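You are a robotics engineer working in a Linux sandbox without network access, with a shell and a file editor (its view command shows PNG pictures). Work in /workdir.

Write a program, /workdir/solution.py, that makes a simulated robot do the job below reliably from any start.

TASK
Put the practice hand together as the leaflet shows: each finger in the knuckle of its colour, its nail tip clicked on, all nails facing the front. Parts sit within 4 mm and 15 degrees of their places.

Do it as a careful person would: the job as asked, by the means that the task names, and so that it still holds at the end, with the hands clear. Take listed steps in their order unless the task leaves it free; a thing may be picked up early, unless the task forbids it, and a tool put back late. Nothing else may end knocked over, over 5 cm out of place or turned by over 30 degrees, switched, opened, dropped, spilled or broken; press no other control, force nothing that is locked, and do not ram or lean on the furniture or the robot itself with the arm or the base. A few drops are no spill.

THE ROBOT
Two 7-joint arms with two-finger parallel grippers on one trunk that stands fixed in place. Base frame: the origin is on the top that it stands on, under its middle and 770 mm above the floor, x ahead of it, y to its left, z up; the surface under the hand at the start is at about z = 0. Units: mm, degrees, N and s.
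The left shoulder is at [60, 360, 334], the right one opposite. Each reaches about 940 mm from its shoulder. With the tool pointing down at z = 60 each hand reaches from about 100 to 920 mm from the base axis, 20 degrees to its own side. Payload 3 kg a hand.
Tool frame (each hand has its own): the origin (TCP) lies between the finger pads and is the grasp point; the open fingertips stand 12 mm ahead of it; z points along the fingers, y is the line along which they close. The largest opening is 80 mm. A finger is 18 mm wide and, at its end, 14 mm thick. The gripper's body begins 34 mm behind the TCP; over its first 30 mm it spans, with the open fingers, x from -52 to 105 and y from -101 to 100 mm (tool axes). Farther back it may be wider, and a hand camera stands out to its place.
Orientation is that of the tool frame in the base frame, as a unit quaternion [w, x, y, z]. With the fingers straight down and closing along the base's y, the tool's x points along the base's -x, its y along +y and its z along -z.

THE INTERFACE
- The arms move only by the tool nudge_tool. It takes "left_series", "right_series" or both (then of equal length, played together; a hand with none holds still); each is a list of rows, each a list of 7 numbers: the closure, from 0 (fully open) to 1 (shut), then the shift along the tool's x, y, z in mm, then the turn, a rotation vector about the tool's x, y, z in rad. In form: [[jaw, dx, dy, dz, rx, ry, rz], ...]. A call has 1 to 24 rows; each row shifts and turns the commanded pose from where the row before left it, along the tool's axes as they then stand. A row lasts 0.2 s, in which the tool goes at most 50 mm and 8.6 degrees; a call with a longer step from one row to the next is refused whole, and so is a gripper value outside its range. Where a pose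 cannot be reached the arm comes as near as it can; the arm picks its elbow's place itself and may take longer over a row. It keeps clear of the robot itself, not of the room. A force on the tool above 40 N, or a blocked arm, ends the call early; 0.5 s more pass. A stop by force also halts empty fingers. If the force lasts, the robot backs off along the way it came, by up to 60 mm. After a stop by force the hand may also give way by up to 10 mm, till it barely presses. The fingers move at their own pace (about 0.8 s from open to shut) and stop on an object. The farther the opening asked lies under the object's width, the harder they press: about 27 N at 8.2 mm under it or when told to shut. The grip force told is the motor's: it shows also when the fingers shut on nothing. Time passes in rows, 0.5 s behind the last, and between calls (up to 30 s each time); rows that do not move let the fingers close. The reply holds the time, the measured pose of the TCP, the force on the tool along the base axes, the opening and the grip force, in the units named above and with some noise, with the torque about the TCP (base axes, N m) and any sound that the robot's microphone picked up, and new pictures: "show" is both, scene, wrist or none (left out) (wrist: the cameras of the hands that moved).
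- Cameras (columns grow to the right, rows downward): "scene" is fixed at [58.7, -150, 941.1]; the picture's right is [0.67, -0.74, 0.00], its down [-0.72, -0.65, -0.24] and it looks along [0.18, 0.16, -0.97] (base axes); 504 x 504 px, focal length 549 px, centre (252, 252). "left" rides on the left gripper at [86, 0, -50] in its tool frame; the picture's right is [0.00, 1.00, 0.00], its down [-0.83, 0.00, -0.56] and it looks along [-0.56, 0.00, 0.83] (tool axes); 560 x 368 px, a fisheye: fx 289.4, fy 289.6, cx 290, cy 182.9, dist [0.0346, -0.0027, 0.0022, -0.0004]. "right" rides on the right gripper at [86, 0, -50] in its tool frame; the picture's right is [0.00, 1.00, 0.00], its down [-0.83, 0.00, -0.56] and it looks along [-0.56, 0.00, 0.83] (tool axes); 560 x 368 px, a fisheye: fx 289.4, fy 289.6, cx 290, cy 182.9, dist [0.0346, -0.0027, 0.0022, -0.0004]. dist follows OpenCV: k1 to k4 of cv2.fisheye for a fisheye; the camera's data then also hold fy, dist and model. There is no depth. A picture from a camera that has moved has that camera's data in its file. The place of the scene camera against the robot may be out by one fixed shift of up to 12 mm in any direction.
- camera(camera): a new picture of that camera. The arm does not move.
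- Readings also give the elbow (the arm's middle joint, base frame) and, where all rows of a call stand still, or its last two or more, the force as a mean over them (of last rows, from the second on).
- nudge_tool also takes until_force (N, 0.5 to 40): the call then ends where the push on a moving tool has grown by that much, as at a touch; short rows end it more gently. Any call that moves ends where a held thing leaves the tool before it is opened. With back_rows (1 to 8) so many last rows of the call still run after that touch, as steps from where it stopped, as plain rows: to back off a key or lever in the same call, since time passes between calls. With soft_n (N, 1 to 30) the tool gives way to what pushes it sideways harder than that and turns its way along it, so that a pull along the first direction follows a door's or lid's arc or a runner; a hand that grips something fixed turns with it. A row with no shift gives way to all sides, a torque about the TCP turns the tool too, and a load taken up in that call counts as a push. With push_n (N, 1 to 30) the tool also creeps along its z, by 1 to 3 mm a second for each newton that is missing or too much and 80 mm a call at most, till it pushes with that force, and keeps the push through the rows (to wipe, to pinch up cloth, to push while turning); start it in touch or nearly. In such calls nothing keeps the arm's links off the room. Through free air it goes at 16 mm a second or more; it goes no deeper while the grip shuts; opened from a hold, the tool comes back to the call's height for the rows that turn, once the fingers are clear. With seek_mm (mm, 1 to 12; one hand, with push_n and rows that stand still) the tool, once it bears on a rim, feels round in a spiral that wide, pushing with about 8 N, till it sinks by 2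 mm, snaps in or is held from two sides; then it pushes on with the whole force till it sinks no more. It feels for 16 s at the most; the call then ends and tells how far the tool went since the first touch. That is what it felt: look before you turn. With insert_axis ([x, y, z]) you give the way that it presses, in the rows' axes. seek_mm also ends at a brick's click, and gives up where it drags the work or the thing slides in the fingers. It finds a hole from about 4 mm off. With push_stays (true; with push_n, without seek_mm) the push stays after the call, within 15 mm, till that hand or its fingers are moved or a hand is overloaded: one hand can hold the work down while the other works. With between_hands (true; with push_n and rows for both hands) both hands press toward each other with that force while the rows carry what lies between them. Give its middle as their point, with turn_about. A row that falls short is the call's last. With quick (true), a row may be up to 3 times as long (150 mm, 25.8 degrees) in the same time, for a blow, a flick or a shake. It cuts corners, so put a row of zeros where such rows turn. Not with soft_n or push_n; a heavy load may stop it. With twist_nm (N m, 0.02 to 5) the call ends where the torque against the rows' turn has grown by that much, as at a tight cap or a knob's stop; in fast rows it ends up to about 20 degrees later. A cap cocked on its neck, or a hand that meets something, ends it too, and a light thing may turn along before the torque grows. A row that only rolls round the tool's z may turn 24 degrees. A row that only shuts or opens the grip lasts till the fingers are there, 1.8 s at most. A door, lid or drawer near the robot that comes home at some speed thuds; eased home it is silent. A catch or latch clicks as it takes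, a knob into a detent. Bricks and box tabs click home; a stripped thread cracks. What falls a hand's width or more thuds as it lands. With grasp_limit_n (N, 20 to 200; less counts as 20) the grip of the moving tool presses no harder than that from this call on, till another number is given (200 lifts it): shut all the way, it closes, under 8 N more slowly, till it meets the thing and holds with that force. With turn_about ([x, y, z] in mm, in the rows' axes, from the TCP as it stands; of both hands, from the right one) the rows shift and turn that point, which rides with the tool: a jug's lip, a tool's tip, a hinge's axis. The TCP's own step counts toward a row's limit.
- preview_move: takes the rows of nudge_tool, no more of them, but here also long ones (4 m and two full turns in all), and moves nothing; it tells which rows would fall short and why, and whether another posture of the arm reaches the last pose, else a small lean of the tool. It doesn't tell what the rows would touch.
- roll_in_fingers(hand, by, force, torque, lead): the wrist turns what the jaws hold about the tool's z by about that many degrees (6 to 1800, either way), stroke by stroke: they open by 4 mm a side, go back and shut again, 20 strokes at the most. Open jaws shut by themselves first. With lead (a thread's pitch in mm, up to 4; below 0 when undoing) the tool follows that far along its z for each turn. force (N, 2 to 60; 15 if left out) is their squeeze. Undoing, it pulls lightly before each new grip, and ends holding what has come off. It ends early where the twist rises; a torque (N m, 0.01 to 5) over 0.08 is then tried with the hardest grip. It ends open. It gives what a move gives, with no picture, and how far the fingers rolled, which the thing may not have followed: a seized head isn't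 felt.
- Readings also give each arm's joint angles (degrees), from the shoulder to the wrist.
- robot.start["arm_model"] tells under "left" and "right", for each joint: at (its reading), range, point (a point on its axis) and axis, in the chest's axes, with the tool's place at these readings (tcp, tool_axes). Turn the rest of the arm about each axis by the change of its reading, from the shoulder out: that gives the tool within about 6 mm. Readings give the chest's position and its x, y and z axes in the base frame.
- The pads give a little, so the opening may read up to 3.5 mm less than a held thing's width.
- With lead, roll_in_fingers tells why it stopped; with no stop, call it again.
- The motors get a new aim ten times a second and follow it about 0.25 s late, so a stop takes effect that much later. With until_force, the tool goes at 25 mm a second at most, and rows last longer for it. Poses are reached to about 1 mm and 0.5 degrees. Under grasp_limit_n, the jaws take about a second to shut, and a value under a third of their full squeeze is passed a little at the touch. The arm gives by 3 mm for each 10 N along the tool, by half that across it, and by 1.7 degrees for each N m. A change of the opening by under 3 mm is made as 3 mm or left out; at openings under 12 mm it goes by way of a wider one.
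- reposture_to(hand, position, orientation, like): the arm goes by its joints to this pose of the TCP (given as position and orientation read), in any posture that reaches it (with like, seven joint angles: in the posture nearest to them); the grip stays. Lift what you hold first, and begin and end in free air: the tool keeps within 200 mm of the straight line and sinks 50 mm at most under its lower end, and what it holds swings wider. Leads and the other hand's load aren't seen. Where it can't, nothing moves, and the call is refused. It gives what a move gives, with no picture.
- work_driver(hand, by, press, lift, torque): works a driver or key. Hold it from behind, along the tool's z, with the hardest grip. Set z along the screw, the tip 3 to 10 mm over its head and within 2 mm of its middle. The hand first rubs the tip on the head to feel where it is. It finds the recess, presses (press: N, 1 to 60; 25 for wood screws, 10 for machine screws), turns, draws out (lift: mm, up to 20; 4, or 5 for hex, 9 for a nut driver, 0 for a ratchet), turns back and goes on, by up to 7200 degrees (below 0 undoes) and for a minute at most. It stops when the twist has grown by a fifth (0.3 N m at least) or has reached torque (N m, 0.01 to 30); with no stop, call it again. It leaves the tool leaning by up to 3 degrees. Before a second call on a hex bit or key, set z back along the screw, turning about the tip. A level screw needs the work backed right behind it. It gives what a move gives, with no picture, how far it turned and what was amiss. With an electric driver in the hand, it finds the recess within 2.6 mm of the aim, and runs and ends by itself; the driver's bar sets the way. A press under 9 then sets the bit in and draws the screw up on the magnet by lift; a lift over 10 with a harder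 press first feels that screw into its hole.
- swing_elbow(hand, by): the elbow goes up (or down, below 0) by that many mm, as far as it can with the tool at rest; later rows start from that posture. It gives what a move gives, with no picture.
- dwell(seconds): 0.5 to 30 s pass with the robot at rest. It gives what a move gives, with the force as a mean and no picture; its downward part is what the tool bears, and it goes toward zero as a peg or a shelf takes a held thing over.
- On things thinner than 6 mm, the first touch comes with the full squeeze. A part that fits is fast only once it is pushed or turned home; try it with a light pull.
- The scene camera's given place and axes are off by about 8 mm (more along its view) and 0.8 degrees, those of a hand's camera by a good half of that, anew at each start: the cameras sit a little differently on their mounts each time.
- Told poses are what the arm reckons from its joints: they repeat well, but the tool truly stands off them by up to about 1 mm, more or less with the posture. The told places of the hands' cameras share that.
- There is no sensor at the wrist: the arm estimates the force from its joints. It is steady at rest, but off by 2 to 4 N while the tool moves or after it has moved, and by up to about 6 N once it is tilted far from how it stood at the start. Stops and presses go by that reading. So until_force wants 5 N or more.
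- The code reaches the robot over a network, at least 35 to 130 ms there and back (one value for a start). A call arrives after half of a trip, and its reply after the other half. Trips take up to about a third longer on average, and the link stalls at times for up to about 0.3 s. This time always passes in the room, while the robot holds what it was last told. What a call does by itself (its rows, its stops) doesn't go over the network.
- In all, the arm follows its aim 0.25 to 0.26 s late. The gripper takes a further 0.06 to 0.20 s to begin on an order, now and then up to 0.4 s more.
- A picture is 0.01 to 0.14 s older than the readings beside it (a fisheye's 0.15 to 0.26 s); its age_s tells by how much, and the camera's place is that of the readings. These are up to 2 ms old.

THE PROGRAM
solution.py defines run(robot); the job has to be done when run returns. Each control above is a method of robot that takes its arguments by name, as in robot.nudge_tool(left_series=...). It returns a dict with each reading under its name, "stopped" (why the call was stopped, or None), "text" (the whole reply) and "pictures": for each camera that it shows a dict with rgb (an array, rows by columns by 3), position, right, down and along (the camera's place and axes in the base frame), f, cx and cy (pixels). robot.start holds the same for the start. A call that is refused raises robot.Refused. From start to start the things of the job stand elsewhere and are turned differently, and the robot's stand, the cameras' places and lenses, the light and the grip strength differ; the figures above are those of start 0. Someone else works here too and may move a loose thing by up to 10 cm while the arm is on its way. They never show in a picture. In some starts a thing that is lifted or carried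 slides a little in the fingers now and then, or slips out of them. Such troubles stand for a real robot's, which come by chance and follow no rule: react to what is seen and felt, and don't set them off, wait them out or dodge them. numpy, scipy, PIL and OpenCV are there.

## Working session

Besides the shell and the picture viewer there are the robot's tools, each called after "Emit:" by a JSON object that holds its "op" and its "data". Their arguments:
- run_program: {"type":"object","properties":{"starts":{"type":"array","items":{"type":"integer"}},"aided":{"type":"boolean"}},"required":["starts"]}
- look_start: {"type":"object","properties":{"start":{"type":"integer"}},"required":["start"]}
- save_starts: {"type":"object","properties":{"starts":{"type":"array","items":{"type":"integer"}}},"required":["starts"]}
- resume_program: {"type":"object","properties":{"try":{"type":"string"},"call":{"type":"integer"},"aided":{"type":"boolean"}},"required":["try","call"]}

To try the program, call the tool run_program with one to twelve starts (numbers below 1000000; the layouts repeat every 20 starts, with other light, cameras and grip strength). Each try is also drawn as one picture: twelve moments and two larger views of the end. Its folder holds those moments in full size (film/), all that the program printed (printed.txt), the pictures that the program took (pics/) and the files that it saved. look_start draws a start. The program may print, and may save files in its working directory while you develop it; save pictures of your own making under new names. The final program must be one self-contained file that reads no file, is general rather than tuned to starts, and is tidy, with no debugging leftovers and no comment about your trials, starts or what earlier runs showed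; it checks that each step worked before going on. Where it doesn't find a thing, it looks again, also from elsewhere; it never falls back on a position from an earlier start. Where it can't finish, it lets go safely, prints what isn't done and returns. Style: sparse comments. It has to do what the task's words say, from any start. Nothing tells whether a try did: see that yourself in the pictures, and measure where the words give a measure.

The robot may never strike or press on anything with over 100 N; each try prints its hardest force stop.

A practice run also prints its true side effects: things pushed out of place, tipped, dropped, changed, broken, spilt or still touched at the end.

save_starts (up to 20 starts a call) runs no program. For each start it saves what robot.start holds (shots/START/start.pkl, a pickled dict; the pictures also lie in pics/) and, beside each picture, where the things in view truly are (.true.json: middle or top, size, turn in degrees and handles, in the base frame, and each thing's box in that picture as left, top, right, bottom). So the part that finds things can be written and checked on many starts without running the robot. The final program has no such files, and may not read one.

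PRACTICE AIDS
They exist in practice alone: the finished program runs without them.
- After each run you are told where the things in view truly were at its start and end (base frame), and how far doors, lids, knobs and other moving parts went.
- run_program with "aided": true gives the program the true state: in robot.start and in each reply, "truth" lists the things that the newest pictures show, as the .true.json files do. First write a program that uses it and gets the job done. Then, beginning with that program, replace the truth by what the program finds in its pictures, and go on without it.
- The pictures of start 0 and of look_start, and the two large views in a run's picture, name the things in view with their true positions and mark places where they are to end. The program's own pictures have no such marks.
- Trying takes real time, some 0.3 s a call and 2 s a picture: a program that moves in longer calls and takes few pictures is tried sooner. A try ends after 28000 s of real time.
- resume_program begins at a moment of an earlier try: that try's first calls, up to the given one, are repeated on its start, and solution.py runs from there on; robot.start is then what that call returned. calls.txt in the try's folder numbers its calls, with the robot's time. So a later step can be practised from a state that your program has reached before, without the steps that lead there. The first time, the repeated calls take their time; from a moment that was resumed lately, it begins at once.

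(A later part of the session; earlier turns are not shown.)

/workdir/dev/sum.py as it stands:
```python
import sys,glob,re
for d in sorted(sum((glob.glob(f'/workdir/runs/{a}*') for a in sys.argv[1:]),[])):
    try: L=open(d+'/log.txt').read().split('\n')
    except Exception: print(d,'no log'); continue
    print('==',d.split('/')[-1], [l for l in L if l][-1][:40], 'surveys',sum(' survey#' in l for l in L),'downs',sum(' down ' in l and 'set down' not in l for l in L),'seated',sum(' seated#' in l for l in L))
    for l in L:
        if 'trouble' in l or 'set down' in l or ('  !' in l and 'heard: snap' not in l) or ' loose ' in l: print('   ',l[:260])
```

Emit:
{"op": "run_program", "data": {"starts": [136,137,138,139,140,141,142,143,144,145,146,147]}}

```text
start 136: the program ran to its end; ended at 695 s after 484 calls; force stops 0; side effects: none; picture: runs/050_start136/film.png
truly, at the start (base frame, mm): practice hand middle [300.0, -34.0, 66.0], turned -78.0 degrees; practice thumb middle [331.0, 260.0, 29.0], turned -90.0 degrees; practice index finger middle [308.0, 153.0, 40.0], turned -122.0 degrees; practice middle finger middle [262.0, 248.0, 45.0], turned -94.0 degrees; practice ring finger middle [320.0, 207.0, 42.0], turned -77.0 degrees; practice little finger middle [250.0, 193.0, 34.0], turned -112.0 degrees; red nail tip middle [238.0, -201.0, 31.0], turned -103.0 degrees; yellow nail tip middle [302.0, -240.0, 20.0], turned 98.0 degrees; green nail tip middle [241.0, -285.0, 21.0], turned -98.0 degrees; blue nail tip middle [302.0, -172.0, 31.0], turned -96.0 degrees; purple nail tip middle [306.0, -282.0, 31.0], turned -74.0 degrees; practice hand leaflet middle [579.0, -136.0, 133.0], turned -72.0 degrees; nail tip board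 middle [274.0, -228.0, 9.0], turned -88.0 degrees; finger block middle [290.0, 213.0, 10.0], turned -102.0 degrees
truly, at the end (base frame, mm): practice hand middle [300.0, -34.0, 66.0], turned -78.0 degrees; practice thumb middle [286.0, 35.0, 98.0], turned -78.0 degrees; practice index finger middle [292.0, 3.0, 147.0], turned -76.0 degrees; practice middle finger middle [298.0, -23.0, 156.0], turned -80.0 degrees; practice ring finger middle [303.0, -49.0, 150.0], turned -78.0 degrees; practice little finger middle [309.0, -76.0, 133.0], turned -78.0 degrees; red nail tip middle [281.0, 54.0, 125.0], turned -79.0 degrees; yellow nail tip middle [291.0, 9.0, 192.0], turned -79.0 degrees; green nail tip middle [298.0, -23.0, 206.0], turned -78.0 degrees; blue nail tip middle [304.0, -53.0, 197.0], turned -79.0 degrees; purple nail tip middle [311.0, -88.0, 170.0], turned -77.0 degrees
the practice hand is complete

start 137: the program ran to its end; ended at 1123 s after 662 calls; force stops 0; side effects: none; picture: runs/050_start137/film.png
truly, at the start (base frame, mm): practice hand middle [277.0, 11.0, 66.0], turned -77.0 degrees; practice thumb middle [172.0, 297.0, 10.0], turned -98.0 degrees; practice index finger middle [327.0, 167.0, 40.0], turned -109.0 degrees; practice middle finger middle [260.0, 249.0, 45.0], turned -81.0 degrees; practice ring finger middle [325.0, 222.0, 42.0], turned -64.0 degrees; practice little finger middle [261.0, 193.0, 34.0], turned -99.0 degrees; red nail tip middle [223.0, -211.0, 21.0], turned 160.0 degrees; yellow nail tip middle [294.0, -235.0, 20.0], turned 110.0 degrees; green nail tip middle [239.0, -273.0, 31.0], turned -72.0 degrees; blue nail tip middle [310.0, -195.0, 31.0], turned -102.0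 degrees; purple nail tip middle [302.0, -305.0, 31.0], turned -80.0 degrees; practice hand leaflet middle [650.0, -88.0, 133.0], turned -82.0 degrees; nail tip board middle [276.0, -248.0, 9.0], turned -94.0 degrees
truly, at the end (base frame, mm): practice hand middle [277.0, 11.0, 66.0], turned -77.0 degrees; practice thumb middle [260.0, 79.0, 98.0], turned -77.0 degrees; practice index finger middle [268.0, 49.0, 147.0], turned -77.0 degrees; practice middle finger middle [274.0, 21.0, 156.0], turned -77.0 degrees; practice ring finger middle [280.0, -5.0, 150.0], turned -77.0 degrees; practice little finger middle [286.0, -30.0, 133.0], turned -76.0 degrees; red nail tip middle [255.0, 99.0, 125.0], turned -76.0 degrees; yellow nail tip middle [266.0, 54.0, 192.0], turned -80.0 degrees; green nail tip middle [274.0, 21.0, 206.0], turned -76.0 degrees; blue nail tip middle [281.0, -9.0, 197.0], turned -78.0 degrees; purple nail tip middle [288.0, -39.0, 170.0], turned -76.0 degrees
the thumb nail tip slipped out
the practice hand is complete

start 138: the program ran to its end; ended at 684 s after 459 calls; force stops 0; side effects: none; picture: runs/050_start138/film.png
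truly, at the start (base frame, mm): practice hand middle [264.0, -2.0, 66.0], turned -79.0 degrees; practice thumb middle [358.0, 277.0, 29.0], turned -75.0 degrees; practice index finger middle [363.0, 168.0, 40.0], turned -107.0 degrees; practice middle finger middle [294.0, 248.0, 45.0], turned -79.0 degrees; practice ring finger middle [360.0, 222.0, 42.0], turned -62.0 degrees; practice little finger middle [296.0, 192.0, 34.0], turned -97.0 degrees; red nail tip middle [230.0, -197.0, 31.0], turned -110.0 degrees; yellow nail tip middle [292.0, -231.0, 31.0], turned -85.0 degrees; green nail tip middle [226.0, -237.0, 21.0], turned -101.0 degrees; blue nail tip middle [297.0, -176.0, 31.0], turned -103.0 degrees; purple nail tip middle [286.0, -286.0, 31.0], turned -81.0 degrees; practice hand leaflet middle [592.0, -80.0, 133.0], turned -96.0 degrees; finger block middle [330.0, 221.0, 10.0], turned -87.0 degrees; nail tip board middle [262.0, -228.0, 9.0], turned -95.0 degrees
truly, at the end (base frame, mm): practice hand middle [264.0, -2.0, 66.0], turned -79.0 degrees; practice thumb middle [251.0, 67.0, 98.0], turned -79.0 degrees; practice index finger middle [257.0, 36.0, 147.0], turned -79.0 degrees; practice middle finger middle [262.0, 9.0, 156.0], turned -78.0 degrees; practice ring finger middle [267.0, -18.0, 150.0], turned -78.0 degrees; practice little finger middle [272.0, -44.0, 133.0], turned -79.0 degrees; red nail tip middle [247.0, 87.0, 125.0], turned -79.0 degrees; yellow nail tip middle [255.0, 42.0, 192.0], turned -78.0 degrees; green nail tip middle [262.0, 9.0, 206.0], turned -81.0 degrees; blue nail tip middle [267.0, -22.0, 197.0], turned -78.0 degrees; purple nail tip middle [274.0, -55.0, 170.0], turned -79.0 degrees
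the practice hand is complete

start 139: the program ran to its end; ended at 1014 s after 623 calls; force stops 0; side effects: none; picture: runs/050_start139/film.png
truly, at the start (base frame, mm): practice hand middle [307.0, -30.0, 66.0], turned -108.0 degrees; practice thumb middle [200.0, 182.0, 10.0], turned 87.0 degrees; practice index finger middle [327.0, 180.0, 40.0], turned -112.0 degrees; practice middle finger middle [265.0, 265.0, 45.0], turned -84.0 degrees; practice ring finger middle [329.0, 235.0, 42.0], turned -67.0 degrees; practice little finger middle [263.0, 209.0, 34.0], turned -102.0 degrees; red nail tip middle [253.0, -200.0, 31.0], turned -106.0 degrees; yellow nail tip middle [318.0, -229.0, 31.0], turned -81.0 degrees; green nail tip middle [252.0, -256.0, 31.0], turned -69.0 degrees; blue nail tip middle [329.0, -186.0, 20.0], turned -49.0 degrees; purple nail tip middle [331.0, -268.0, 20.0], turned -78.0 degrees; practice hand leaflet middle [607.0, -130.0, 133.0], turned -100.0 degrees; finger block middle [299.0, 236.0, 10.0], turned -92.0 degrees; nail tip board middle [288.0, -229.0, 9.0], turned -91.0 degrees
truly, at the end (base frame, mm): practice hand middle [307.0, -30.0, 66.0], turned -108.0 degrees; practice thumb middle [328.0, 37.0, 98.0], turned -108.0 degrees; practice index finger middle [318.0, 7.0, 147.0], turned -109.0 degrees; practice middle finger middle [310.0, -20.0, 156.0], turned -106.0 degrees; practice ring finger middle [302.0, -45.0, 150.0], turned -108.0 degrees; practice little finger middle [293.0, -71.0, 133.0], turned -107.0 degrees; red nail tip middle [334.0, 56.0, 125.0], turned -108.0 degrees; yellow nail tip middle [320.0, 12.0, 192.0], turned -108.0 degrees; green nail tip middle [310.0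, -19.0, 206.0], turned -107.0 degrees; blue nail tip middle [300.0, -49.0, 197.0], turned -109.0 degrees; purple nail tip middle [289.0, -82.0, 170.0], turned -106.0 degrees
the thumb finger is not where it was
the practice hand is complete

start 140: the program ran to its end; ended at 710 s after 480 calls; force stops 0; side effects: none; picture: runs/050_start140/film.png
truly, at the start (base frame, mm): practice hand middle [256.0, 20.0, 66.0], turned -91.0 degrees; practice thumb middle [354.0, 272.0, 29.0], turned -91.0 degrees; practice index finger middle [329.0, 164.0, 40.0], turned -123.0 degrees; practice middle finger middle [284.0, 260.0, 45.0], turned -95.0 degrees; practice ring finger middle [341.0, 218.0, 42.0], turned -78.0 degrees; practice little finger middle [272.0, 205.0, 34.0], turned -113.0 degrees; red nail tip middle [249.0, -212.0, 31.0], turned -118.0 degrees; yellow nail tip middle [287.0, -240.0, 20.0], turned 167.0 degrees; green nail tip middle [245.0, -278.0, 21.0], turned -127.0 degrees; blue nail tip middle [318.0, -201.0, 31.0], turned -111.0 degrees; purple nail tip middle [293.0, -308.0, 31.0], turned -89.0 degrees; practice hand leaflet middle [597.0, -126.0, 133.0], turned -103.0 degrees; finger block middle [312.0, 225.0, 10.0], turned -103.0 degrees; nail tip board middle [277.0, -248.0, 9.0], turned -103.0 degrees
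truly, at the end (base frame, mm): practice hand middle [256.0, 20.0, 66.0], turned -91.0 degrees; practice thumb middle [258.0, 91.0, 98.0], turned -92.0 degrees; practice index finger middle [257.0, 58.0, 147.0], turned -91.0 degrees; practice middle finger middle [256.0, 31.0, 156.0], turned -91.0 degrees; practice ring finger middle [256.0, 5.0, 150.0], turned -91.0 degrees; practice little finger middle [255.0, -23.0, 133.0], turned -91.0 degrees; red nail tip middle [258.0, 111.0, 125.0], turned -90.0 degrees; yellow nail tip middle [257.0, 64.0, 192.0], turned -92.0 degrees; green nail tip middle [256.0, 31.0, 206.0], turned -92.0 degrees; blue nail tip middle [255.0, 0.0, 197.0], turned -90.0 degrees; purple nail tip middle [254.0, -35.0, 170.0], turned -91.0 degrees
the practice hand is complete

start 141: the program ran to its end; ended at 701 s after 466 calls; force stops 0; side effects: none; picture: runs/050_start141/film.png
truly, at the start (base frame, mm): practice hand middle [244.0, -8.0, 66.0], turned -105.0 degrees; practice thumb middle [346.0, 368.0, 10.0], turned -1.0 degrees; practice index finger middle [329.0, 174.0, 40.0], turned -112.0 degrees; practice middle finger middle [267.0, 259.0, 45.0], turned -84.0 degrees; practice ring finger middle [331.0, 229.0, 42.0], turned -67.0 degrees; practice little finger middle [265.0, 203.0, 34.0], turned -102.0 degrees; red nail tip middle [222.0, -195.0, 31.0], turned -102.0 degrees; yellow nail tip middle [288.0, -220.0, 31.0], turned -77.0 degrees; green nail tip middle [225.0, -251.0, 31.0], turned -65.0 degrees; blue nail tip middle [286.0, -165.0, 31.0], turned -95.0 degrees; purple nail tip middle [291.0, -275.0, 31.0], turned -73.0 degrees; practice hand leaflet middle [614.0, -90.0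, 133.0], turned -93.0 degrees
truly, at the end (base frame, mm): practice hand middle [244.0, -8.0, 66.0], turned -105.0 degrees; practice thumb middle [262.0, 60.0, 98.0], turned -105.0 degrees; practice index finger middle [254.0, 29.0, 147.0], turned -105.0 degrees; practice middle finger middle [246.0, 2.0, 156.0], turned -105.0 degrees; practice ring finger middle [240.0, -24.0, 150.0], turned -105.0 degrees; practice little finger middle [232.0, -50.0, 133.0], turned -105.0 degrees; red nail tip middle [267.0, 79.0, 125.0], turned -106.0 degrees; yellow nail tip middle [255.0, 35.0, 191.0], turned -105.0 degrees; green nail tip middle [246.0, 3.0, 206.0], turned -104.0 degrees; blue nail tip middle [238.0, -28.0, 197.0], turned -105.0 degrees; purple nail tip middle [228.0, -61.0, 170.0], turned -103.0 degrees
the practice hand is complete

start 142: the program ran to its end; ended at 723 s after 494 calls; force stops 0; side effects: none; picture: runs/050_start142/film.png
truly, at the start (base frame, mm): practice hand middle [274.0, 33.0, 66.0], turned -82.0 degrees; practice thumb middle [300.0, 366.0, 10.0], turned -178.0 degrees; practice index finger middle [325.0, 171.0, 40.0], turned -110.0 degrees; practice middle finger middle [260.0, 254.0, 45.0], turned -82.0 degrees; practice ring finger middle [325.0, 226.0, 42.0], turned -65.0 degrees; practice little finger middle [260.0, 198.0, 34.0], turned -100.0 degrees; red nail tip middle [251.0, -215.0, 21.0], turned 150.0 degrees; yellow nail tip middle [324.0, -235.0, 31.0], turned -81.0 degrees; green nail tip middle [259.0, -262.0, 31.0], turned -69.0 degrees; blue nail tip middle [325.0, -180.0, 31.0], turned -99.0 degrees; purple nail tip middle [323.0, -290.0, 31.0], turned -77.0 degrees;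 practice hand leaflet middle [598.0, -145.0, 133.0], turned -107.0 degrees; nail tip board middle [294.0, -234.0, 9.0], turned -91.0 degrees
truly, at the end (base frame, mm): practice hand middle [274.0, 34.0, 66.0], turned -82.0 degrees; practice thumb middle [263.0, 103.0, 98.0], turned -82.0 degrees; practice index finger middle [268.0, 72.0, 147.0], turned -81.0 degrees; practice middle finger middle [272.0, 45.0, 156.0], turned -82.0 degrees; practice ring finger middle [276.0, 17.0, 150.0], turned -81.0 degrees; practice little finger middle [280.0, -9.0, 133.0], turned -82.0 degrees; red nail tip middle [260.0, 123.0, 125.0], turned -80.0 degrees; yellow nail tip middle [267.0, 77.0, 191.0], turned -79.0 degrees; green nail tip middle [272.0, 45.0, 206.0], turned -82.0 degrees; blue nail tip middle [277.0, 13.0, 197.0], turned -81.0 degrees; purple nail tip middle [281.0, -21.0, 170.0], turned -80.0 degrees
the practice hand is complete

start 143: the program ran to its end; ended at 748 s after 491 calls; force stops 0; side effects: none; picture: runs/050_start143/film.png
truly, at the start (base frame, mm): practice hand middle [243.0, 23.0, 66.0], turned -126.0 degrees; practice thumb middle [364.0, 286.0, 29.0], turned -96.0 degrees; practice index finger middle [329.0, 182.0, 40.0], turned -128.0 degrees; practice middle finger middle [293.0, 281.0, 45.0], turned -100.0 degrees; practice ring finger middle [346.0, 234.0, 42.0], turned -83.0 degrees; practice little finger middle [276.0, 228.0, 34.0], turned -118.0 degrees; red nail tip middle [236.0, -219.0, 31.0], turned -110.0 degrees; yellow nail tip middle [298.0, -253.0, 31.0], turned -85.0 degrees; green nail tip middle [231.0, -275.0, 31.0], turned -73.0 degrees; blue nail tip middle [280.0, -206.0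, 20.0], turned -79.0 degrees; purple nail tip middle [293.0, -308.0, 31.0], turned -81.0 degrees; practice hand leaflet middle [615.0, -128.0, 133.0], turned -83.0 degrees; finger block middle [318.0, 243.0, 10.0], turned -108.0 degrees; nail tip board middle [269.0, -251.0, 9.0], turned -95.0 degrees
truly, at the end (base frame, mm): practice hand middle [244.0, 23.0, 66.0], turned -126.0 degrees; practice thumb middle [284.0, 80.0, 98.0], turned -126.0 degrees; practice index finger middle [266.0, 54.0, 147.0], turned -125.0 degrees; practice middle finger middle [250.0, 32.0, 156.0], turned -125.0 degrees; practice ring finger middle [234.0, 10.0, 150.0], turned -126.0 degrees; practice little finger middle [219.0, -12.0, 133.0], turned -126.0 degrees; red nail tip middle [296.0, 97.0, 125.0], turned -122.0 degrees; yellow nail tip middle [269.0, 59.0, 191.0], turned -124.0 degrees; green nail tip middle [250.0, 33.0, 206.0], turned -120.0 degrees; blue nail tip middle [232.0, 7.0, 197.0], turned -122.0 degrees; purple nail tip middle [211.0, -21.0, 170.0], turned -126.0 degrees
the practice hand is complete

start 144: the program ran to its end; ended at 770 s after 499 calls; force stops 0; side effects: none; picture: runs/050_start144/film.png
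truly, at the start (base frame, mm): practice hand middle [335.0, 29.0, 66.0], turned -117.0 degrees; practice thumb middle [392.0, 302.0, 10.0], turned -83.0 degrees; practice index finger middle [317.0, 182.0, 40.0], turned -103.0 degrees; practice middle finger middle [243.0, 256.0, 45.0], turned -75.0 degrees; practice ring finger middle [311.0, 236.0, 42.0], turned -58.0 degrees; practice little finger middle [250.0, 200.0, 34.0], turned -93.0 degrees; red nail tip middle [228.0, -239.0, 31.0], turned -91.0 degrees; yellow nail tip middle [298.0, -250.0, 31.0], turned -66.0 degrees; green nail tip middle [253.0, -283.0, 21.0], turned -106.0 degrees; blue nail tip middle [284.0, -197.0, 31.0], turned -84.0 degrees; purple nail tip middle [311.0, -304.0, 31.0], turned -62.0 degrees; practice hand leaflet middle [616.0, -79.0, 133.0], turned -100.0 degrees; nail tip board middle [269.0, -257.0, 9.0], turned -76.0 degrees
truly, at the end (base frame, mm): practice hand middle [335.0, 30.0, 66.0], turned -118.0 degrees; practice thumb middle [367.0, 93.0, 98.0], turned -118.0 degrees; practice index finger middle [353.0, 65.0, 147.0], turned -118.0 degrees; practice middle finger middle [340.0, 40.0, 156.0], turned -112.0 degrees; practice ring finger middle [327.0, 16.0, 150.0], turned -118.0 degrees; practice little finger middle [315.0, -8.0, 133.0], turned -117.0 degrees; red nail tip middle [376.0, 110.0, 125.0], turned -119.0 degrees; yellow nail tip middle [355.0, 70.0, 192.0], turned -117.0 degrees; green nail tip middle [340.0, 40.0, 206.0], turned -117.0 degrees; blue nail tip middle [325.0, 13.0, 197.0], turned -116.0 degrees; purple nail tip middle [309.0, -18.0, 170.0], turned -118.0 degrees
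the practice hand is complete

start 145: the program ran to its end; ended at 1365 s after 825 calls; force stops 0; side effects: none; picture: runs/050_start145/film.png
truly, at the start (base frame, mm): practice hand middle [315.0, -30.0, 66.0], turned 22.0 degrees; practice thumb middle [239.0, 356.0, 10.0], turned 6.0 degrees; practice index finger middle [340.0, 175.0, 40.0], turned -102.0 degrees; practice middle finger middle [263.0, 248.0, 45.0], turned -74.0 degrees; practice ring finger middle [332.0, 229.0, 42.0], turned -57.0 degrees; practice little finger middle [272.0, 192.0, 34.0], turned -92.0 degrees; red nail tip middle [230.0, -245.0, 31.0], turned -81.0 degrees; yellow nail tip middle [301.0, -244.0, 31.0], turned -56.0 degrees; green nail tip middle [252.0, -276.0, 21.0], turned -129.0 degrees; blue nail tip middle [279.0, -194.0, 31.0], turned -74.0 degrees; purple nail tip middle [308.0, -294.0, 20.0], turned 151.0 degrees; practice hand leaflet middle [602.0, -42.0, 133.0], turned -72.0 degrees
truly, at the end (base frame, mm): practice hand middle [315.0, -28.0, 66.0], turned 25.0 degrees; practice thumb middle [251.0, -58.0, 98.0], turned 24.0 degrees; practice index finger middle [280.0, -45.0, 147.0], turned 25.0 degrees; practice middle finger middle [305.0, -33.0, 156.0], turned 30.0 degrees; practice ring finger middle [329.0, -22.0, 150.0], turned 25.0 degrees; practice little finger middle [353.0, -11.0, 133.0], turned 25.0 degrees; red nail tip middle [233.0, -66.0, 125.0], turned 24.0 degrees; yellow nail tip middle [275.0, -47.0, 192.0], turned 24.0 degrees; green nail tip middle [305.0, -33.0, 206.0], turned 24.0 degrees; blue nail tip middle [333.0, -20.0, 197.0], turned 26.0 degrees; purple nail tip middle [361.0, -7.0, 170.0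], turned 23.0 degrees
the middle nail tip slipped out
the right arm was stopped: out of reach
the practice hand is complete

start 146: the program ran to its end; ended at 926 s after 589 calls; force stops 0; side effects: none; picture: runs/050_start146/film.png
truly, at the start (base frame, mm): practice hand middle [260.0, -4.0, 66.0], turned -175.0 degrees; practice thumb middle [379.0, 227.0, 10.0], turned -89.0 degrees; practice index finger middle [305.0, 180.0, 40.0], turned -111.0 degrees; practice middle finger middle [242.0, 264.0, 45.0], turned -83.0 degrees; practice ring finger middle [306.0, 235.0, 42.0], turned -66.0 degrees; practice little finger middle [241.0, 208.0, 34.0], turned -101.0 degrees; red nail tip middle [255.0, -217.0, 31.0], turned -105.0 degrees; yellow nail tip middle [320.0, -246.0, 31.0], turned -80.0 degrees; green nail tip middle [240.0, -265.0, 21.0], turned -31.0 degrees; blue nail tip middle [320.0, -191.0, 31.0], turned -98.0 degrees; purple nail tip middle [303.0, -296.0, 20.0], turned 19.0 degrees; practice hand leaflet middle [601.0, -86.0, 133.0], turned -108.0 degrees; nail tip board middle [290.0, -246.0, 9.0], turned -90.0 degrees
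truly, at the end (base frame, mm): practice hand middle [260.0, -4.0, 66.0], turned -175.0 degrees; practice thumb middle [330.0, 2.0, 98.0], turned -175.0 degrees; practice index finger middle [299.0, -1.0, 147.0], turned -175.0 degrees; practice middle finger middle [271.0, -3.0, 156.0], turned -176.0 degrees; practice ring finger middle [245.0, -6.0, 150.0], turned -176.0 degrees; practice little finger middle [219.0, -8.0, 133.0], turned -175.0 degrees; red nail tip middle [350.0, 4.0, 125.0], turned -173.0 degrees; yellow nail tip middle [305.0, -1.0, 191.0], turned -175.0 degrees; green nail tip middle [271.0, -3.0, 206.0], turned -172.0 degrees; blue nail tip middle [241.0, -6.0, 197.0], turned -175.0 degrees; purple nail tip middle [209.0, -9.0, 170.0], turned -177.0 degrees
the thumb finger slipped out
the practice hand is complete

start 147: the program ran to its end; ended at 771 s after 516 calls; force stops 0; side effects: none; picture: runs/050_start147/film.png
truly, at the start (base frame, mm): practice hand middle [230.0, -21.0, 66.0], turned -105.0 degrees; practice thumb middle [170.0, 171.0, 24.0], turned 26.0 degrees; practice index finger middle [301.0, 178.0, 40.0], turned -117.0 degrees; practice middle finger middle [247.0, 268.0, 45.0], turned -89.0 degrees; practice ring finger middle [308.0, 232.0, 42.0], turned -72.0 degrees; practice little finger middle [240.0, 213.0, 34.0], turned -107.0 degrees; red nail tip middle [201.0, -216.0, 31.0], turned -100.0 degrees; yellow nail tip middle [271.0, -222.0, 20.0], turned -126.0 degrees; green nail tip middle [193.0, -254.0, 21.0], turned -102.0 degrees; blue nail tip middle [263.0, -184.0, 31.0], turned -93.0 degrees; purple nail tip middle [272.0, -294.0, 31.0], turned -71.0 degrees; practice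 hand leaflet middle [527.0, -162.0, 133.0], turned -79.0 degrees; nail tip board middle [238.0, -241.0, 9.0], turned -85.0 degrees
truly, at the end (base frame, mm): practice hand middle [230.0, -21.0, 66.0], turned -105.0 degrees; practice thumb middle [248.0, 47.0, 98.0], turned -105.0 degrees; practice index finger middle [240.0, 16.0, 147.0], turned -105.0 degrees; practice middle finger middle [232.0, -11.0, 156.0], turned -107.0 degrees; practice ring finger middle [226.0, -36.0, 150.0], turned -106.0 degrees; practice little finger middle [218.0, -62.0, 133.0], turned -105.0 degrees; red nail tip middle [253.0, 66.0, 125.0], turned -106.0 degrees; yellow nail tip middle [241.0, 22.0, 192.0], turned -108.0 degrees; green nail tip middle [232.0, -11.0, 206.0], turned -107.0 degrees; blue nail tip middle [224.0, -40.0, 197.0], turned -106.0 degrees; purple nail tip middle [214.0, -74.0, 170.0], turned -104.0 degrees
the practice hand is complete
```

```bash
cd /workdir; python3 dev/sum.py 050 | tail -30; grep -n 'trouble\|  !\|down \|fetch\|shove\|set down' runs/050_start145/log.txt | cut -c1-230
```

```text
== 050_start138 c458 t684 r744 end surveys 1 downs 13 seated 10
    c366 t555 r584   !refused [ 100.  -38.  -40.  155.  151.  -26. -158.] [ 16. -17. -20.  12.  51. -29. -49.]
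== 050_start139 c623 t1014 r1104 end surveys 2 downs 11 seated 10
    c223 t347 r334 trouble#37 the thumb finger is not where it was @ assemble:1684 step:1711 fetch:1726
    c303 t499 r516 set down thumb finger [443.03 164.96  17.04]
== 050_start140 c480 t710 r787 end surveys 1 downs 11 seated 10
== 050_start141 c466 t701 r785 end surveys 1 downs 11 seated 10
== 050_start142 c493 t724 r789 end surveys 1 downs 11 seated 10
    c110 t178 r179   !nudge_tool stopped in row 2 (right hand): it sank and bears again, or is held from two sides; the commanded pose is now the measured one []
    c238 t361 r368   !refused [  85.   14.  -75.  159.  -85.   -6. -122.] [-10. -12.  18.  -2.  54.  15.   1.]
== 050_start143 c491 t748 r846 end surveys 1 downs 11 seated 10
    c415 t621 r707 set down middle nail tip [469.43 211.27  16.86]
== 050_start144 c499 t770 r849 end surveys 1 downs 12 seated 10
    c249 t408 r417 loose 0.54 0.54 0.65 0.46
== 050_start145 c825 t1365 r1405 end surveys 3 downs 15 seated 10
    c240 t382 r388 set down thumb finger [ 410.27 -209.74   17.72]
    c441 t696 r739   !nudge_tool stopped in row 6 (left hand): the held thing left the tool; the commanded pose is now the measured one ['heard: thud']
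    c441 t696 r739 trouble#79 the middle nail tip slipped out @ assemble:1684 step:1700 hand_over:1790 take_over:1185 travel:1114 go:937 line:925 play:916 read:900
    c558 t892 r919 loose 0.38 0.87 0.77 0.89
    c570 t908 r950 loose 0.42 0.81 0.79 0.92
    c571 t912 r957 trouble#92 the right arm was stopped: out of reach @ assemble:1684 step:1700 insert:1826 push_in:1868 go:941
    c612 t978 r1035 loose 0.37 0.70 0.72 0.87
    c629 t1002 r1079 set down little nail tip [431.4  269.32  26.22]
    c661 t1067 r1134 set down little nail tip [440.58 270.25  17.38]
    c737 t1204 r1259 set down middle nail tip [ 406.21 -206.07   13.66]
== 050_start146 c589 t926 r984 end surveys 2 downs 10 seated 10
    c224 t361 r377   !reposture_to stopped (right hand): the held thing left the tool; the commanded pose is now the measured one ['heard: thud, thud']
    c224 t361 r377 trouble#39 the thumb finger slipped out @ assemble:1684 step:1700 hand_over:1790 take_over:1185 travel:1119 swing:963 read:900
== 050_start147 c515 t771 r846 end surveys 1 downs 10 seated 10
    c203 t315 r338   !refused [ 120.   13.  -99.  159.  -85.   15. -138.] [ -3.   0.  -5.   2.  65.  42. -57.]
114:c82 t137 r130 fetch middle finger right 0.00 True
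137:c112 t177 r173 down 12.28 [-0.05  0.48 12.28  0.01  0.21 -0.08] [1.  0.2 2.5] False 0.00
139:c116 t198 r195 down -0.10 [ 0.12  2.08 -1.62  0.24  0.26 -1.26] [-0.1 -6.9  7.7] False 0.59
140:c117 t200 r197 down -0.20 [-0.26  1.38 -1.72  0.29  0.04 -0.21] [ 0.3 -2.7  2.6] True 0.59
143:c123 t205 r203 fetch ring finger right 0.02 True
162:c151 t247 r244 down -0.10 [ 0.28  0.06 -0.1  -0.2   0.04 -0.19] [ 1.1 -0.6  2.2] True 0.00
165:c157 t252 r251 fetch index finger right 0.71 True
190:c187 t300 r298 down 0.14 [-0.2  -0.12  0.14 -0.03 -0.01 -0.32] [1.8 0.  2.9] True 0.00
193:c193 t305 r305 fetch little finger right 0.05 True
212:c221 t348 r349 down 0.33 [ 0.16  0.28  0.33 -0.31 -0.1  -0.13] [1.1 0.5 2.9] True 0.00
215:c227 t354 r363 fetch thumb finger right 2.16 False
221:c240 t382 r388 set down thumb finger [ 410.27 -209.74   17.72]
244:c260 t426 r427 fetch thumb finger right 5.79 False
285:c311 t511 r516 down -0.51 [ 0.01  0.09 -0.51  0.02 -0.1   0.07] [ 3.   0.9 -0.6] True 0.00
288:c317 t517 r523 fetch ring nail tip left 1.19 True
313:c347 t561 r575   !nudge_tool ['heard: snap']
314:c347 t561 r575 down -0.80 [-0.27  1.13 -0.8  -0.23 -0.24 -0.16] [-0.6  0.6  9.9] True 0.00
317:c353 t566 r583 fetch index nail tip left 0.88 True
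346:c384 t613 r638   !nudge_tool ['heard: snap']
347:c384 t613 r638 down -0.97 [-0.16 -0.54 -0.97  0.05 -0.02 -0.04] [-1.9 -0.5 10.1] True 0.00
350:c390 t618 r645 fetch thumb nail tip left 4.08 True
375:c419 t663 r705   !nudge_tool ['heard: snap']
376:c419 t663 r705 down -1.06 [-0.14 -0.41 -1.06  0.04  0.16 -0.25] [-3.8 -1.2  8.4] True 0.00
379:c425 t669 r715 fetch middle nail tip left 2.23 False
387:c441 t696 r739   !nudge_tool stopped in row 6 (left hand): the held thing left the tool; the commanded pose is now the measured one ['heard: thud']
388:c441 t696 r739 trouble#79 the middle nail tip slipped out @ assemble:1684 step:1700 hand_over:1790 take_over:1185 travel:1114 go:937 line:925 play:916 read:900
494:c512 t814 r846 fetch little nail tip left 3.52 False
552:c570 t908 r950 down 4.49 [-2.2   0.31  2.53 -0.44 -0.52 -0.03] [ 5.6  3.1 16.1] False 17.89
553:c571 t912 r957 trouble#92 the right arm was stopped: out of reach @ assemble:1684 step:1700 insert:1826 push_in:1868 go:941
628:c624 t994 r1062 down 5.02 [-2.26  0.38  4.24  0.17  0.24 -0.09] [ 1.3 -0.3  3.3] False 0.12
630:c627 t998 r1071 down 5.21 [-1.7   1.29  4.36  0.12  0.58  0.02] [ 2.3 -0.5  4.1] False 0.09
631:c629 t1002 r1079 set down little nail tip [431.4  269.32  26.22]
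640:c643 t1032 r1109 fetch little nail tip left 0.68 True
656:c661 t1067 r1134 set down little nail tip [440.58 270.25  17.38]
679:c681 t1114 r1170 fetch little nail tip left 4.30 True
712:c716 t1170 r1229   !nudge_tool ['heard: snap']
713:c716 t1170 r1229 down -1.12 [-0.73 -0.65 -1.11 -0.16  0.1   0.03] [ 1.   2.5 13.2] True 0.00
716:c722 t1176 r1235 fetch middle nail tip left 0.97 False
728:c737 t1204 r1259 set down middle nail tip [ 406.21 -206.07   13.66]
743:c754 t1245 r1302 fetch middle nail tip left 4.50 False
780:c805 t1335 r1384   !nudge_tool ['heard: snap']
781:c805 t1335 r1384 down -1.73 [-0.08  0.26 -1.74 -0.13  0.01  0.14] [ 0.9 -0.5  9.4] True 0.00
```

```bash
cd /workdir; sed -n '114,141p;494,556p' runs/050_start145/log.txt | grep -v 'swing\|swung\|shares' | cut -c1-170; echo; sed -n '600,632p' runs/050_start145/log.txt | grep -v 'swing\|swung\|shares' | cut -c1-170
```

```text
c82 t137 r130 fetch middle finger right 0.00 True
c91 t154 r144 fit#1 middle finger 0.81 [ 0.7  -0.05  0.03  0.03 -0.02  5.03]
c92 t155 r145   step [ 0.11  0.44 30.79 -0.15  0.14  0.15] [0.04 0.36]
c93 t156 r145   step [-0.25  0.22 26.09 -0.15  0.14  0.06] [-0.32  0.15]
c95 t160 r147 grip -0.90 [-0.1   0.09 -0.01] [0.  0.2 2.7]
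c99 t163 r152 load#2 middle finger 0.76 [ 0.11 -0.03 -0.31  0.19 -0.36  0.19]
c102 t168 r159 load#3 middle finger 0.71 [ 0.04  0.11  0.03  0.03  0.13 -1.9 ]
c102 t168 r159 base#4 practice hand 0.80 [-0.26 -0.12 -0.    0.   -0.    0.02]
c102 t168 r159 socket 0.89 True [-0.01 -0.25 -0.    0.    0.    0.02]
c105 t170 r165 load#5 middle finger 0.72 [ 0.09 -0.02 -0.14 -0.03 -0.09 -0.31]
c105 t170 r165 base#6 practice hand 0.79 [-0.23 -0.1  -0.   -0.    0.    0.  ]
c105 t170 r166 socket 0.85 True [ 0.09 -0.23 -0.   -0.    0.    0.  ]
c108 t173 r169 load#7 middle finger 0.72 [ 0.09 -0.02 -0.11  0.03  0.07 -0.38]
c108 t173 r170 base#8 practice hand 0.78 [-0.18 -0.18 -0.    0.    0.   -0.04]
c108 t173 r170 socket 0.82 True [ 0.17 -0.32 -0.    0.    0.   -0.04]
c109 t174 r171   step [-0.96 -0.38 18.08  0.01  0.21 -0.08] [-0.79 -0.39]
c110 t175 r171   step [-0.83 -0.21 16.98  0.01  0.21 -0.08] [-0.65 -0.22]
c111 t176 r172   step [-0.    0.39 14.78  0.01  0.21 -0.08] [0.19 0.38]
c112 t177 r173 down 12.28 [-0.05  0.48 12.28  0.01  0.21 -0.08] [1.  0.2 2.5] False 0.00
c116 t198 r195 load#9 middle finger 0.78 [ 0.06  0.07  1.51  0.49 -0.32 13.77]
c116 t198 r195 down -0.10 [ 0.12  2.08 -1.62  0.24  0.26 -1.26] [-0.1 -6.9  7.7] False 0.59
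c117 t200 r197 down -0.20 [-0.26  1.38 -1.72  0.29  0.04 -0.21] [ 0.3 -2.7  2.6] True 0.59
c122 t204 r202 seated#10 middle finger
c512 t814 r846 fetch little nail tip left 3.52 False
c523 t844 r864 fit#81 little nail tip 0.89 [-0.23  0.08 -0.39 -0.22 -1.35  0.34]
c524 t845 r865   step [-0.25 -0.14 30.58  0.06  0.1  -0.1 ] [-0.3  -0.11]
c525 t846 r865   step [ 0.05 -0.36 25.63  0.21  0.04 -0.17] [ 0.04 -0.27]
c527 t849 r869 grip -0.70 [ 0.07 -0.07 -0.42] [ 0.6 -2.2 -0.3]
c531 t853 r874 load#82 little nail tip 0.71 [ -0.13   0.36   2.04   0.08   0.26 -23.93]
c531 t853 r877 handover little nail tip 2.40 [399.64   7.12 271.93] [400.   -17.32 287.32]
c543 t870 r893 fit#83 little nail tip 0.77 [-1.35 -0.31  0.2  -2.21  1.91  0.61]
c544 t871 r894   step [-0.23 -0.39 31.14 -0.31 -0.    0.04] [-0.23 -0.56]
c545 t872 r894   step [-0.19  0.02 25.42 -0.31 -0.    0.04] [-0.19 -0.12]
c547 t875 r897 grip 0.00 [-0.03 -0.04 -0.07] [3.3 1.7 2.7]
c551 t878 r901 load#84 little nail tip 0.85 [ 0.38 -0.18  0.04  0.24  0.91  0.62]
c558 t892 r919 loose 0.38 0.87 0.77 0.89
c558 t892 r919 load#85 little nail tip 0.77 [-0.37 -0.4  -3.99  2.43  1.96 -1.98]
c558 t892 r919 base#86 practice hand 0.72 [-1.26 -0.15 -0.   -0.    0.    0.05]
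c558 t892 r919 socket 0.71 False [ 1.27  0.62 -0.05 -0.42  1.17 -0.04]
c561 t899 r927 load#87 little nail tip 0.80 [ 0.01  0.01  0.02  0.29  0.16 -0.68]
c561 t899 r927 base#88 practice hand 0.68 [ 0.18  0.12 -0.   -0.   -0.    0.08]
c561 t899 r927 socket 0.71 False [ 1.3   0.44 -0.19  0.04  1.12 -0.33]
c564 t901 r933 load#89 little nail tip 0.81 [ 0.08 -0.02 -0.06  0.17 -0.02 -0.3 ]
c564 t901 r933 base#90 practice hand 0.65 [ 0.28 -0.28 -0.   -0.    0.    0.08]
c564 t901 r933 socket 0.68 False [ 1.06  0.51 -0.31  0.24  0.91 -0.86]
c565 t903 r936   step [ 0.42  1.5  13.59 -0.24 -0.17 -0.06] [0.37 1.56]
c566 t904 r937   step [ 0.4   0.28 11.18 -0.13 -0.03 -0.07] [0.39 0.32]
c567 t904 r938   step [ 0.68  0.72  9.21 -0.13 -0.03 -0.07] [0.67 0.76]
c570 t908 r950 loose 0.42 0.81 0.79 0.92
c570 t908 r950 load#91 little nail tip 0.79 [ -4.12   0.05   0.7    0.03 -17.8   -0.08]
c570 t908 r950 down 4.49 [-2.2   0.31  2.53 -0.44 -0.52 -0.03] [ 5.6  3.1 16.1] False 17.89
c571 t912 r957 trouble#92 the right arm was stopped: out of reach @ assemble:1684 step:1700 insert:1826 push_in:1868 go:941

     index finger [280.2 -44.6 147.7] z0.99 yaw25 
     little finger [353.2 -11.3 133.4] z0.97 yaw25 
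     thumb finger [252.8 -57.2  98.4] z0.84 yaw25 
     middle nail tip [ 361.9 -221.     9.7] z0.01 yaw-89 
     ring nail tip [334.9 -20.  198. ] z0.99 yaw25 
     index nail tip [274.6 -47.6 192.8] z0.99 yaw25 
     thumb nail tip [235.8 -65.3 127.3] z0.84 yaw25
c612 t978 r1035 loose 0.37 0.70 0.72 0.87
c612 t978 r1035 load#94 little nail tip 0.72 [ -3.83  -0.39  -3.28   1.61 -13.88  -0.37]
c612 t978 r1036 base#95 practice hand 0.78 [-1.37 -0.34 -0.   -0.    0.   -0.11]
c612 t978 r1036 socket 0.59 False [ 0.74 -0.11 -0.02  0.34  1.   -0.05]
c615 t985 r1043 load#96 little nail tip 0.68 [-0.24  0.05  1.21 -0.1   0.24 -0.25]
c615 t985 r1043 base#97 practice hand 0.77 [-0.06  0.11 -0.   -0.   -0.   -0.11]
c615 t985 r1044 socket 0.60 True [ 0.75  0.16 -0.04  0.21  0.84 -0.18]
c618 t987 r1049 load#98 little nail tip 0.67 [-0.2   0.05  0.47 -0.04  0.12 -0.08]
c618 t987 r1049 base#99 practice hand 0.75 [-0.24  0.05 -0.   -0.    0.   -0.14]
c618 t987 r1049 socket 0.58 True [ 0.7   0.03 -0.08  0.1   1.26 -0.17]
c619 t989 r1052   step [-6.74  1.29 10.97  0.18  0.24 -0.2 ] [-6.67  1.23]
c620 t990 r1053   step [-5.31  0.8  10.6   0.17  0.24 -0.09] [-5.24  0.75]
c621 t990 r1054   step [-4.81  1.26  8.14  0.17  0.24 -0.09] [-4.73  1.2 ]
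c624 t994 r1062 load#100 little nail tip 0.67 [-0.08  0.02  0.24 -0.06  0.1   0.05]
c624 t994 r1062 down 5.02 [-2.26  0.38  4.24  0.17  0.24 -0.09] [ 1.3 -0.3  3.3] False 0.12
c627 t998 r1071 load#101 little nail tip 0.66 [-0.13  0.05  0.31 -0.01 -0.16  0.07]
c627 t998 r1071 down 5.21 [-1.7   1.29  4.36  0.12  0.58  0.02] [ 2.3 -0.5  4.1] False 0.09
c629 t1002 r1079 set down little nail tip [431.4  269.32  26.22]
```

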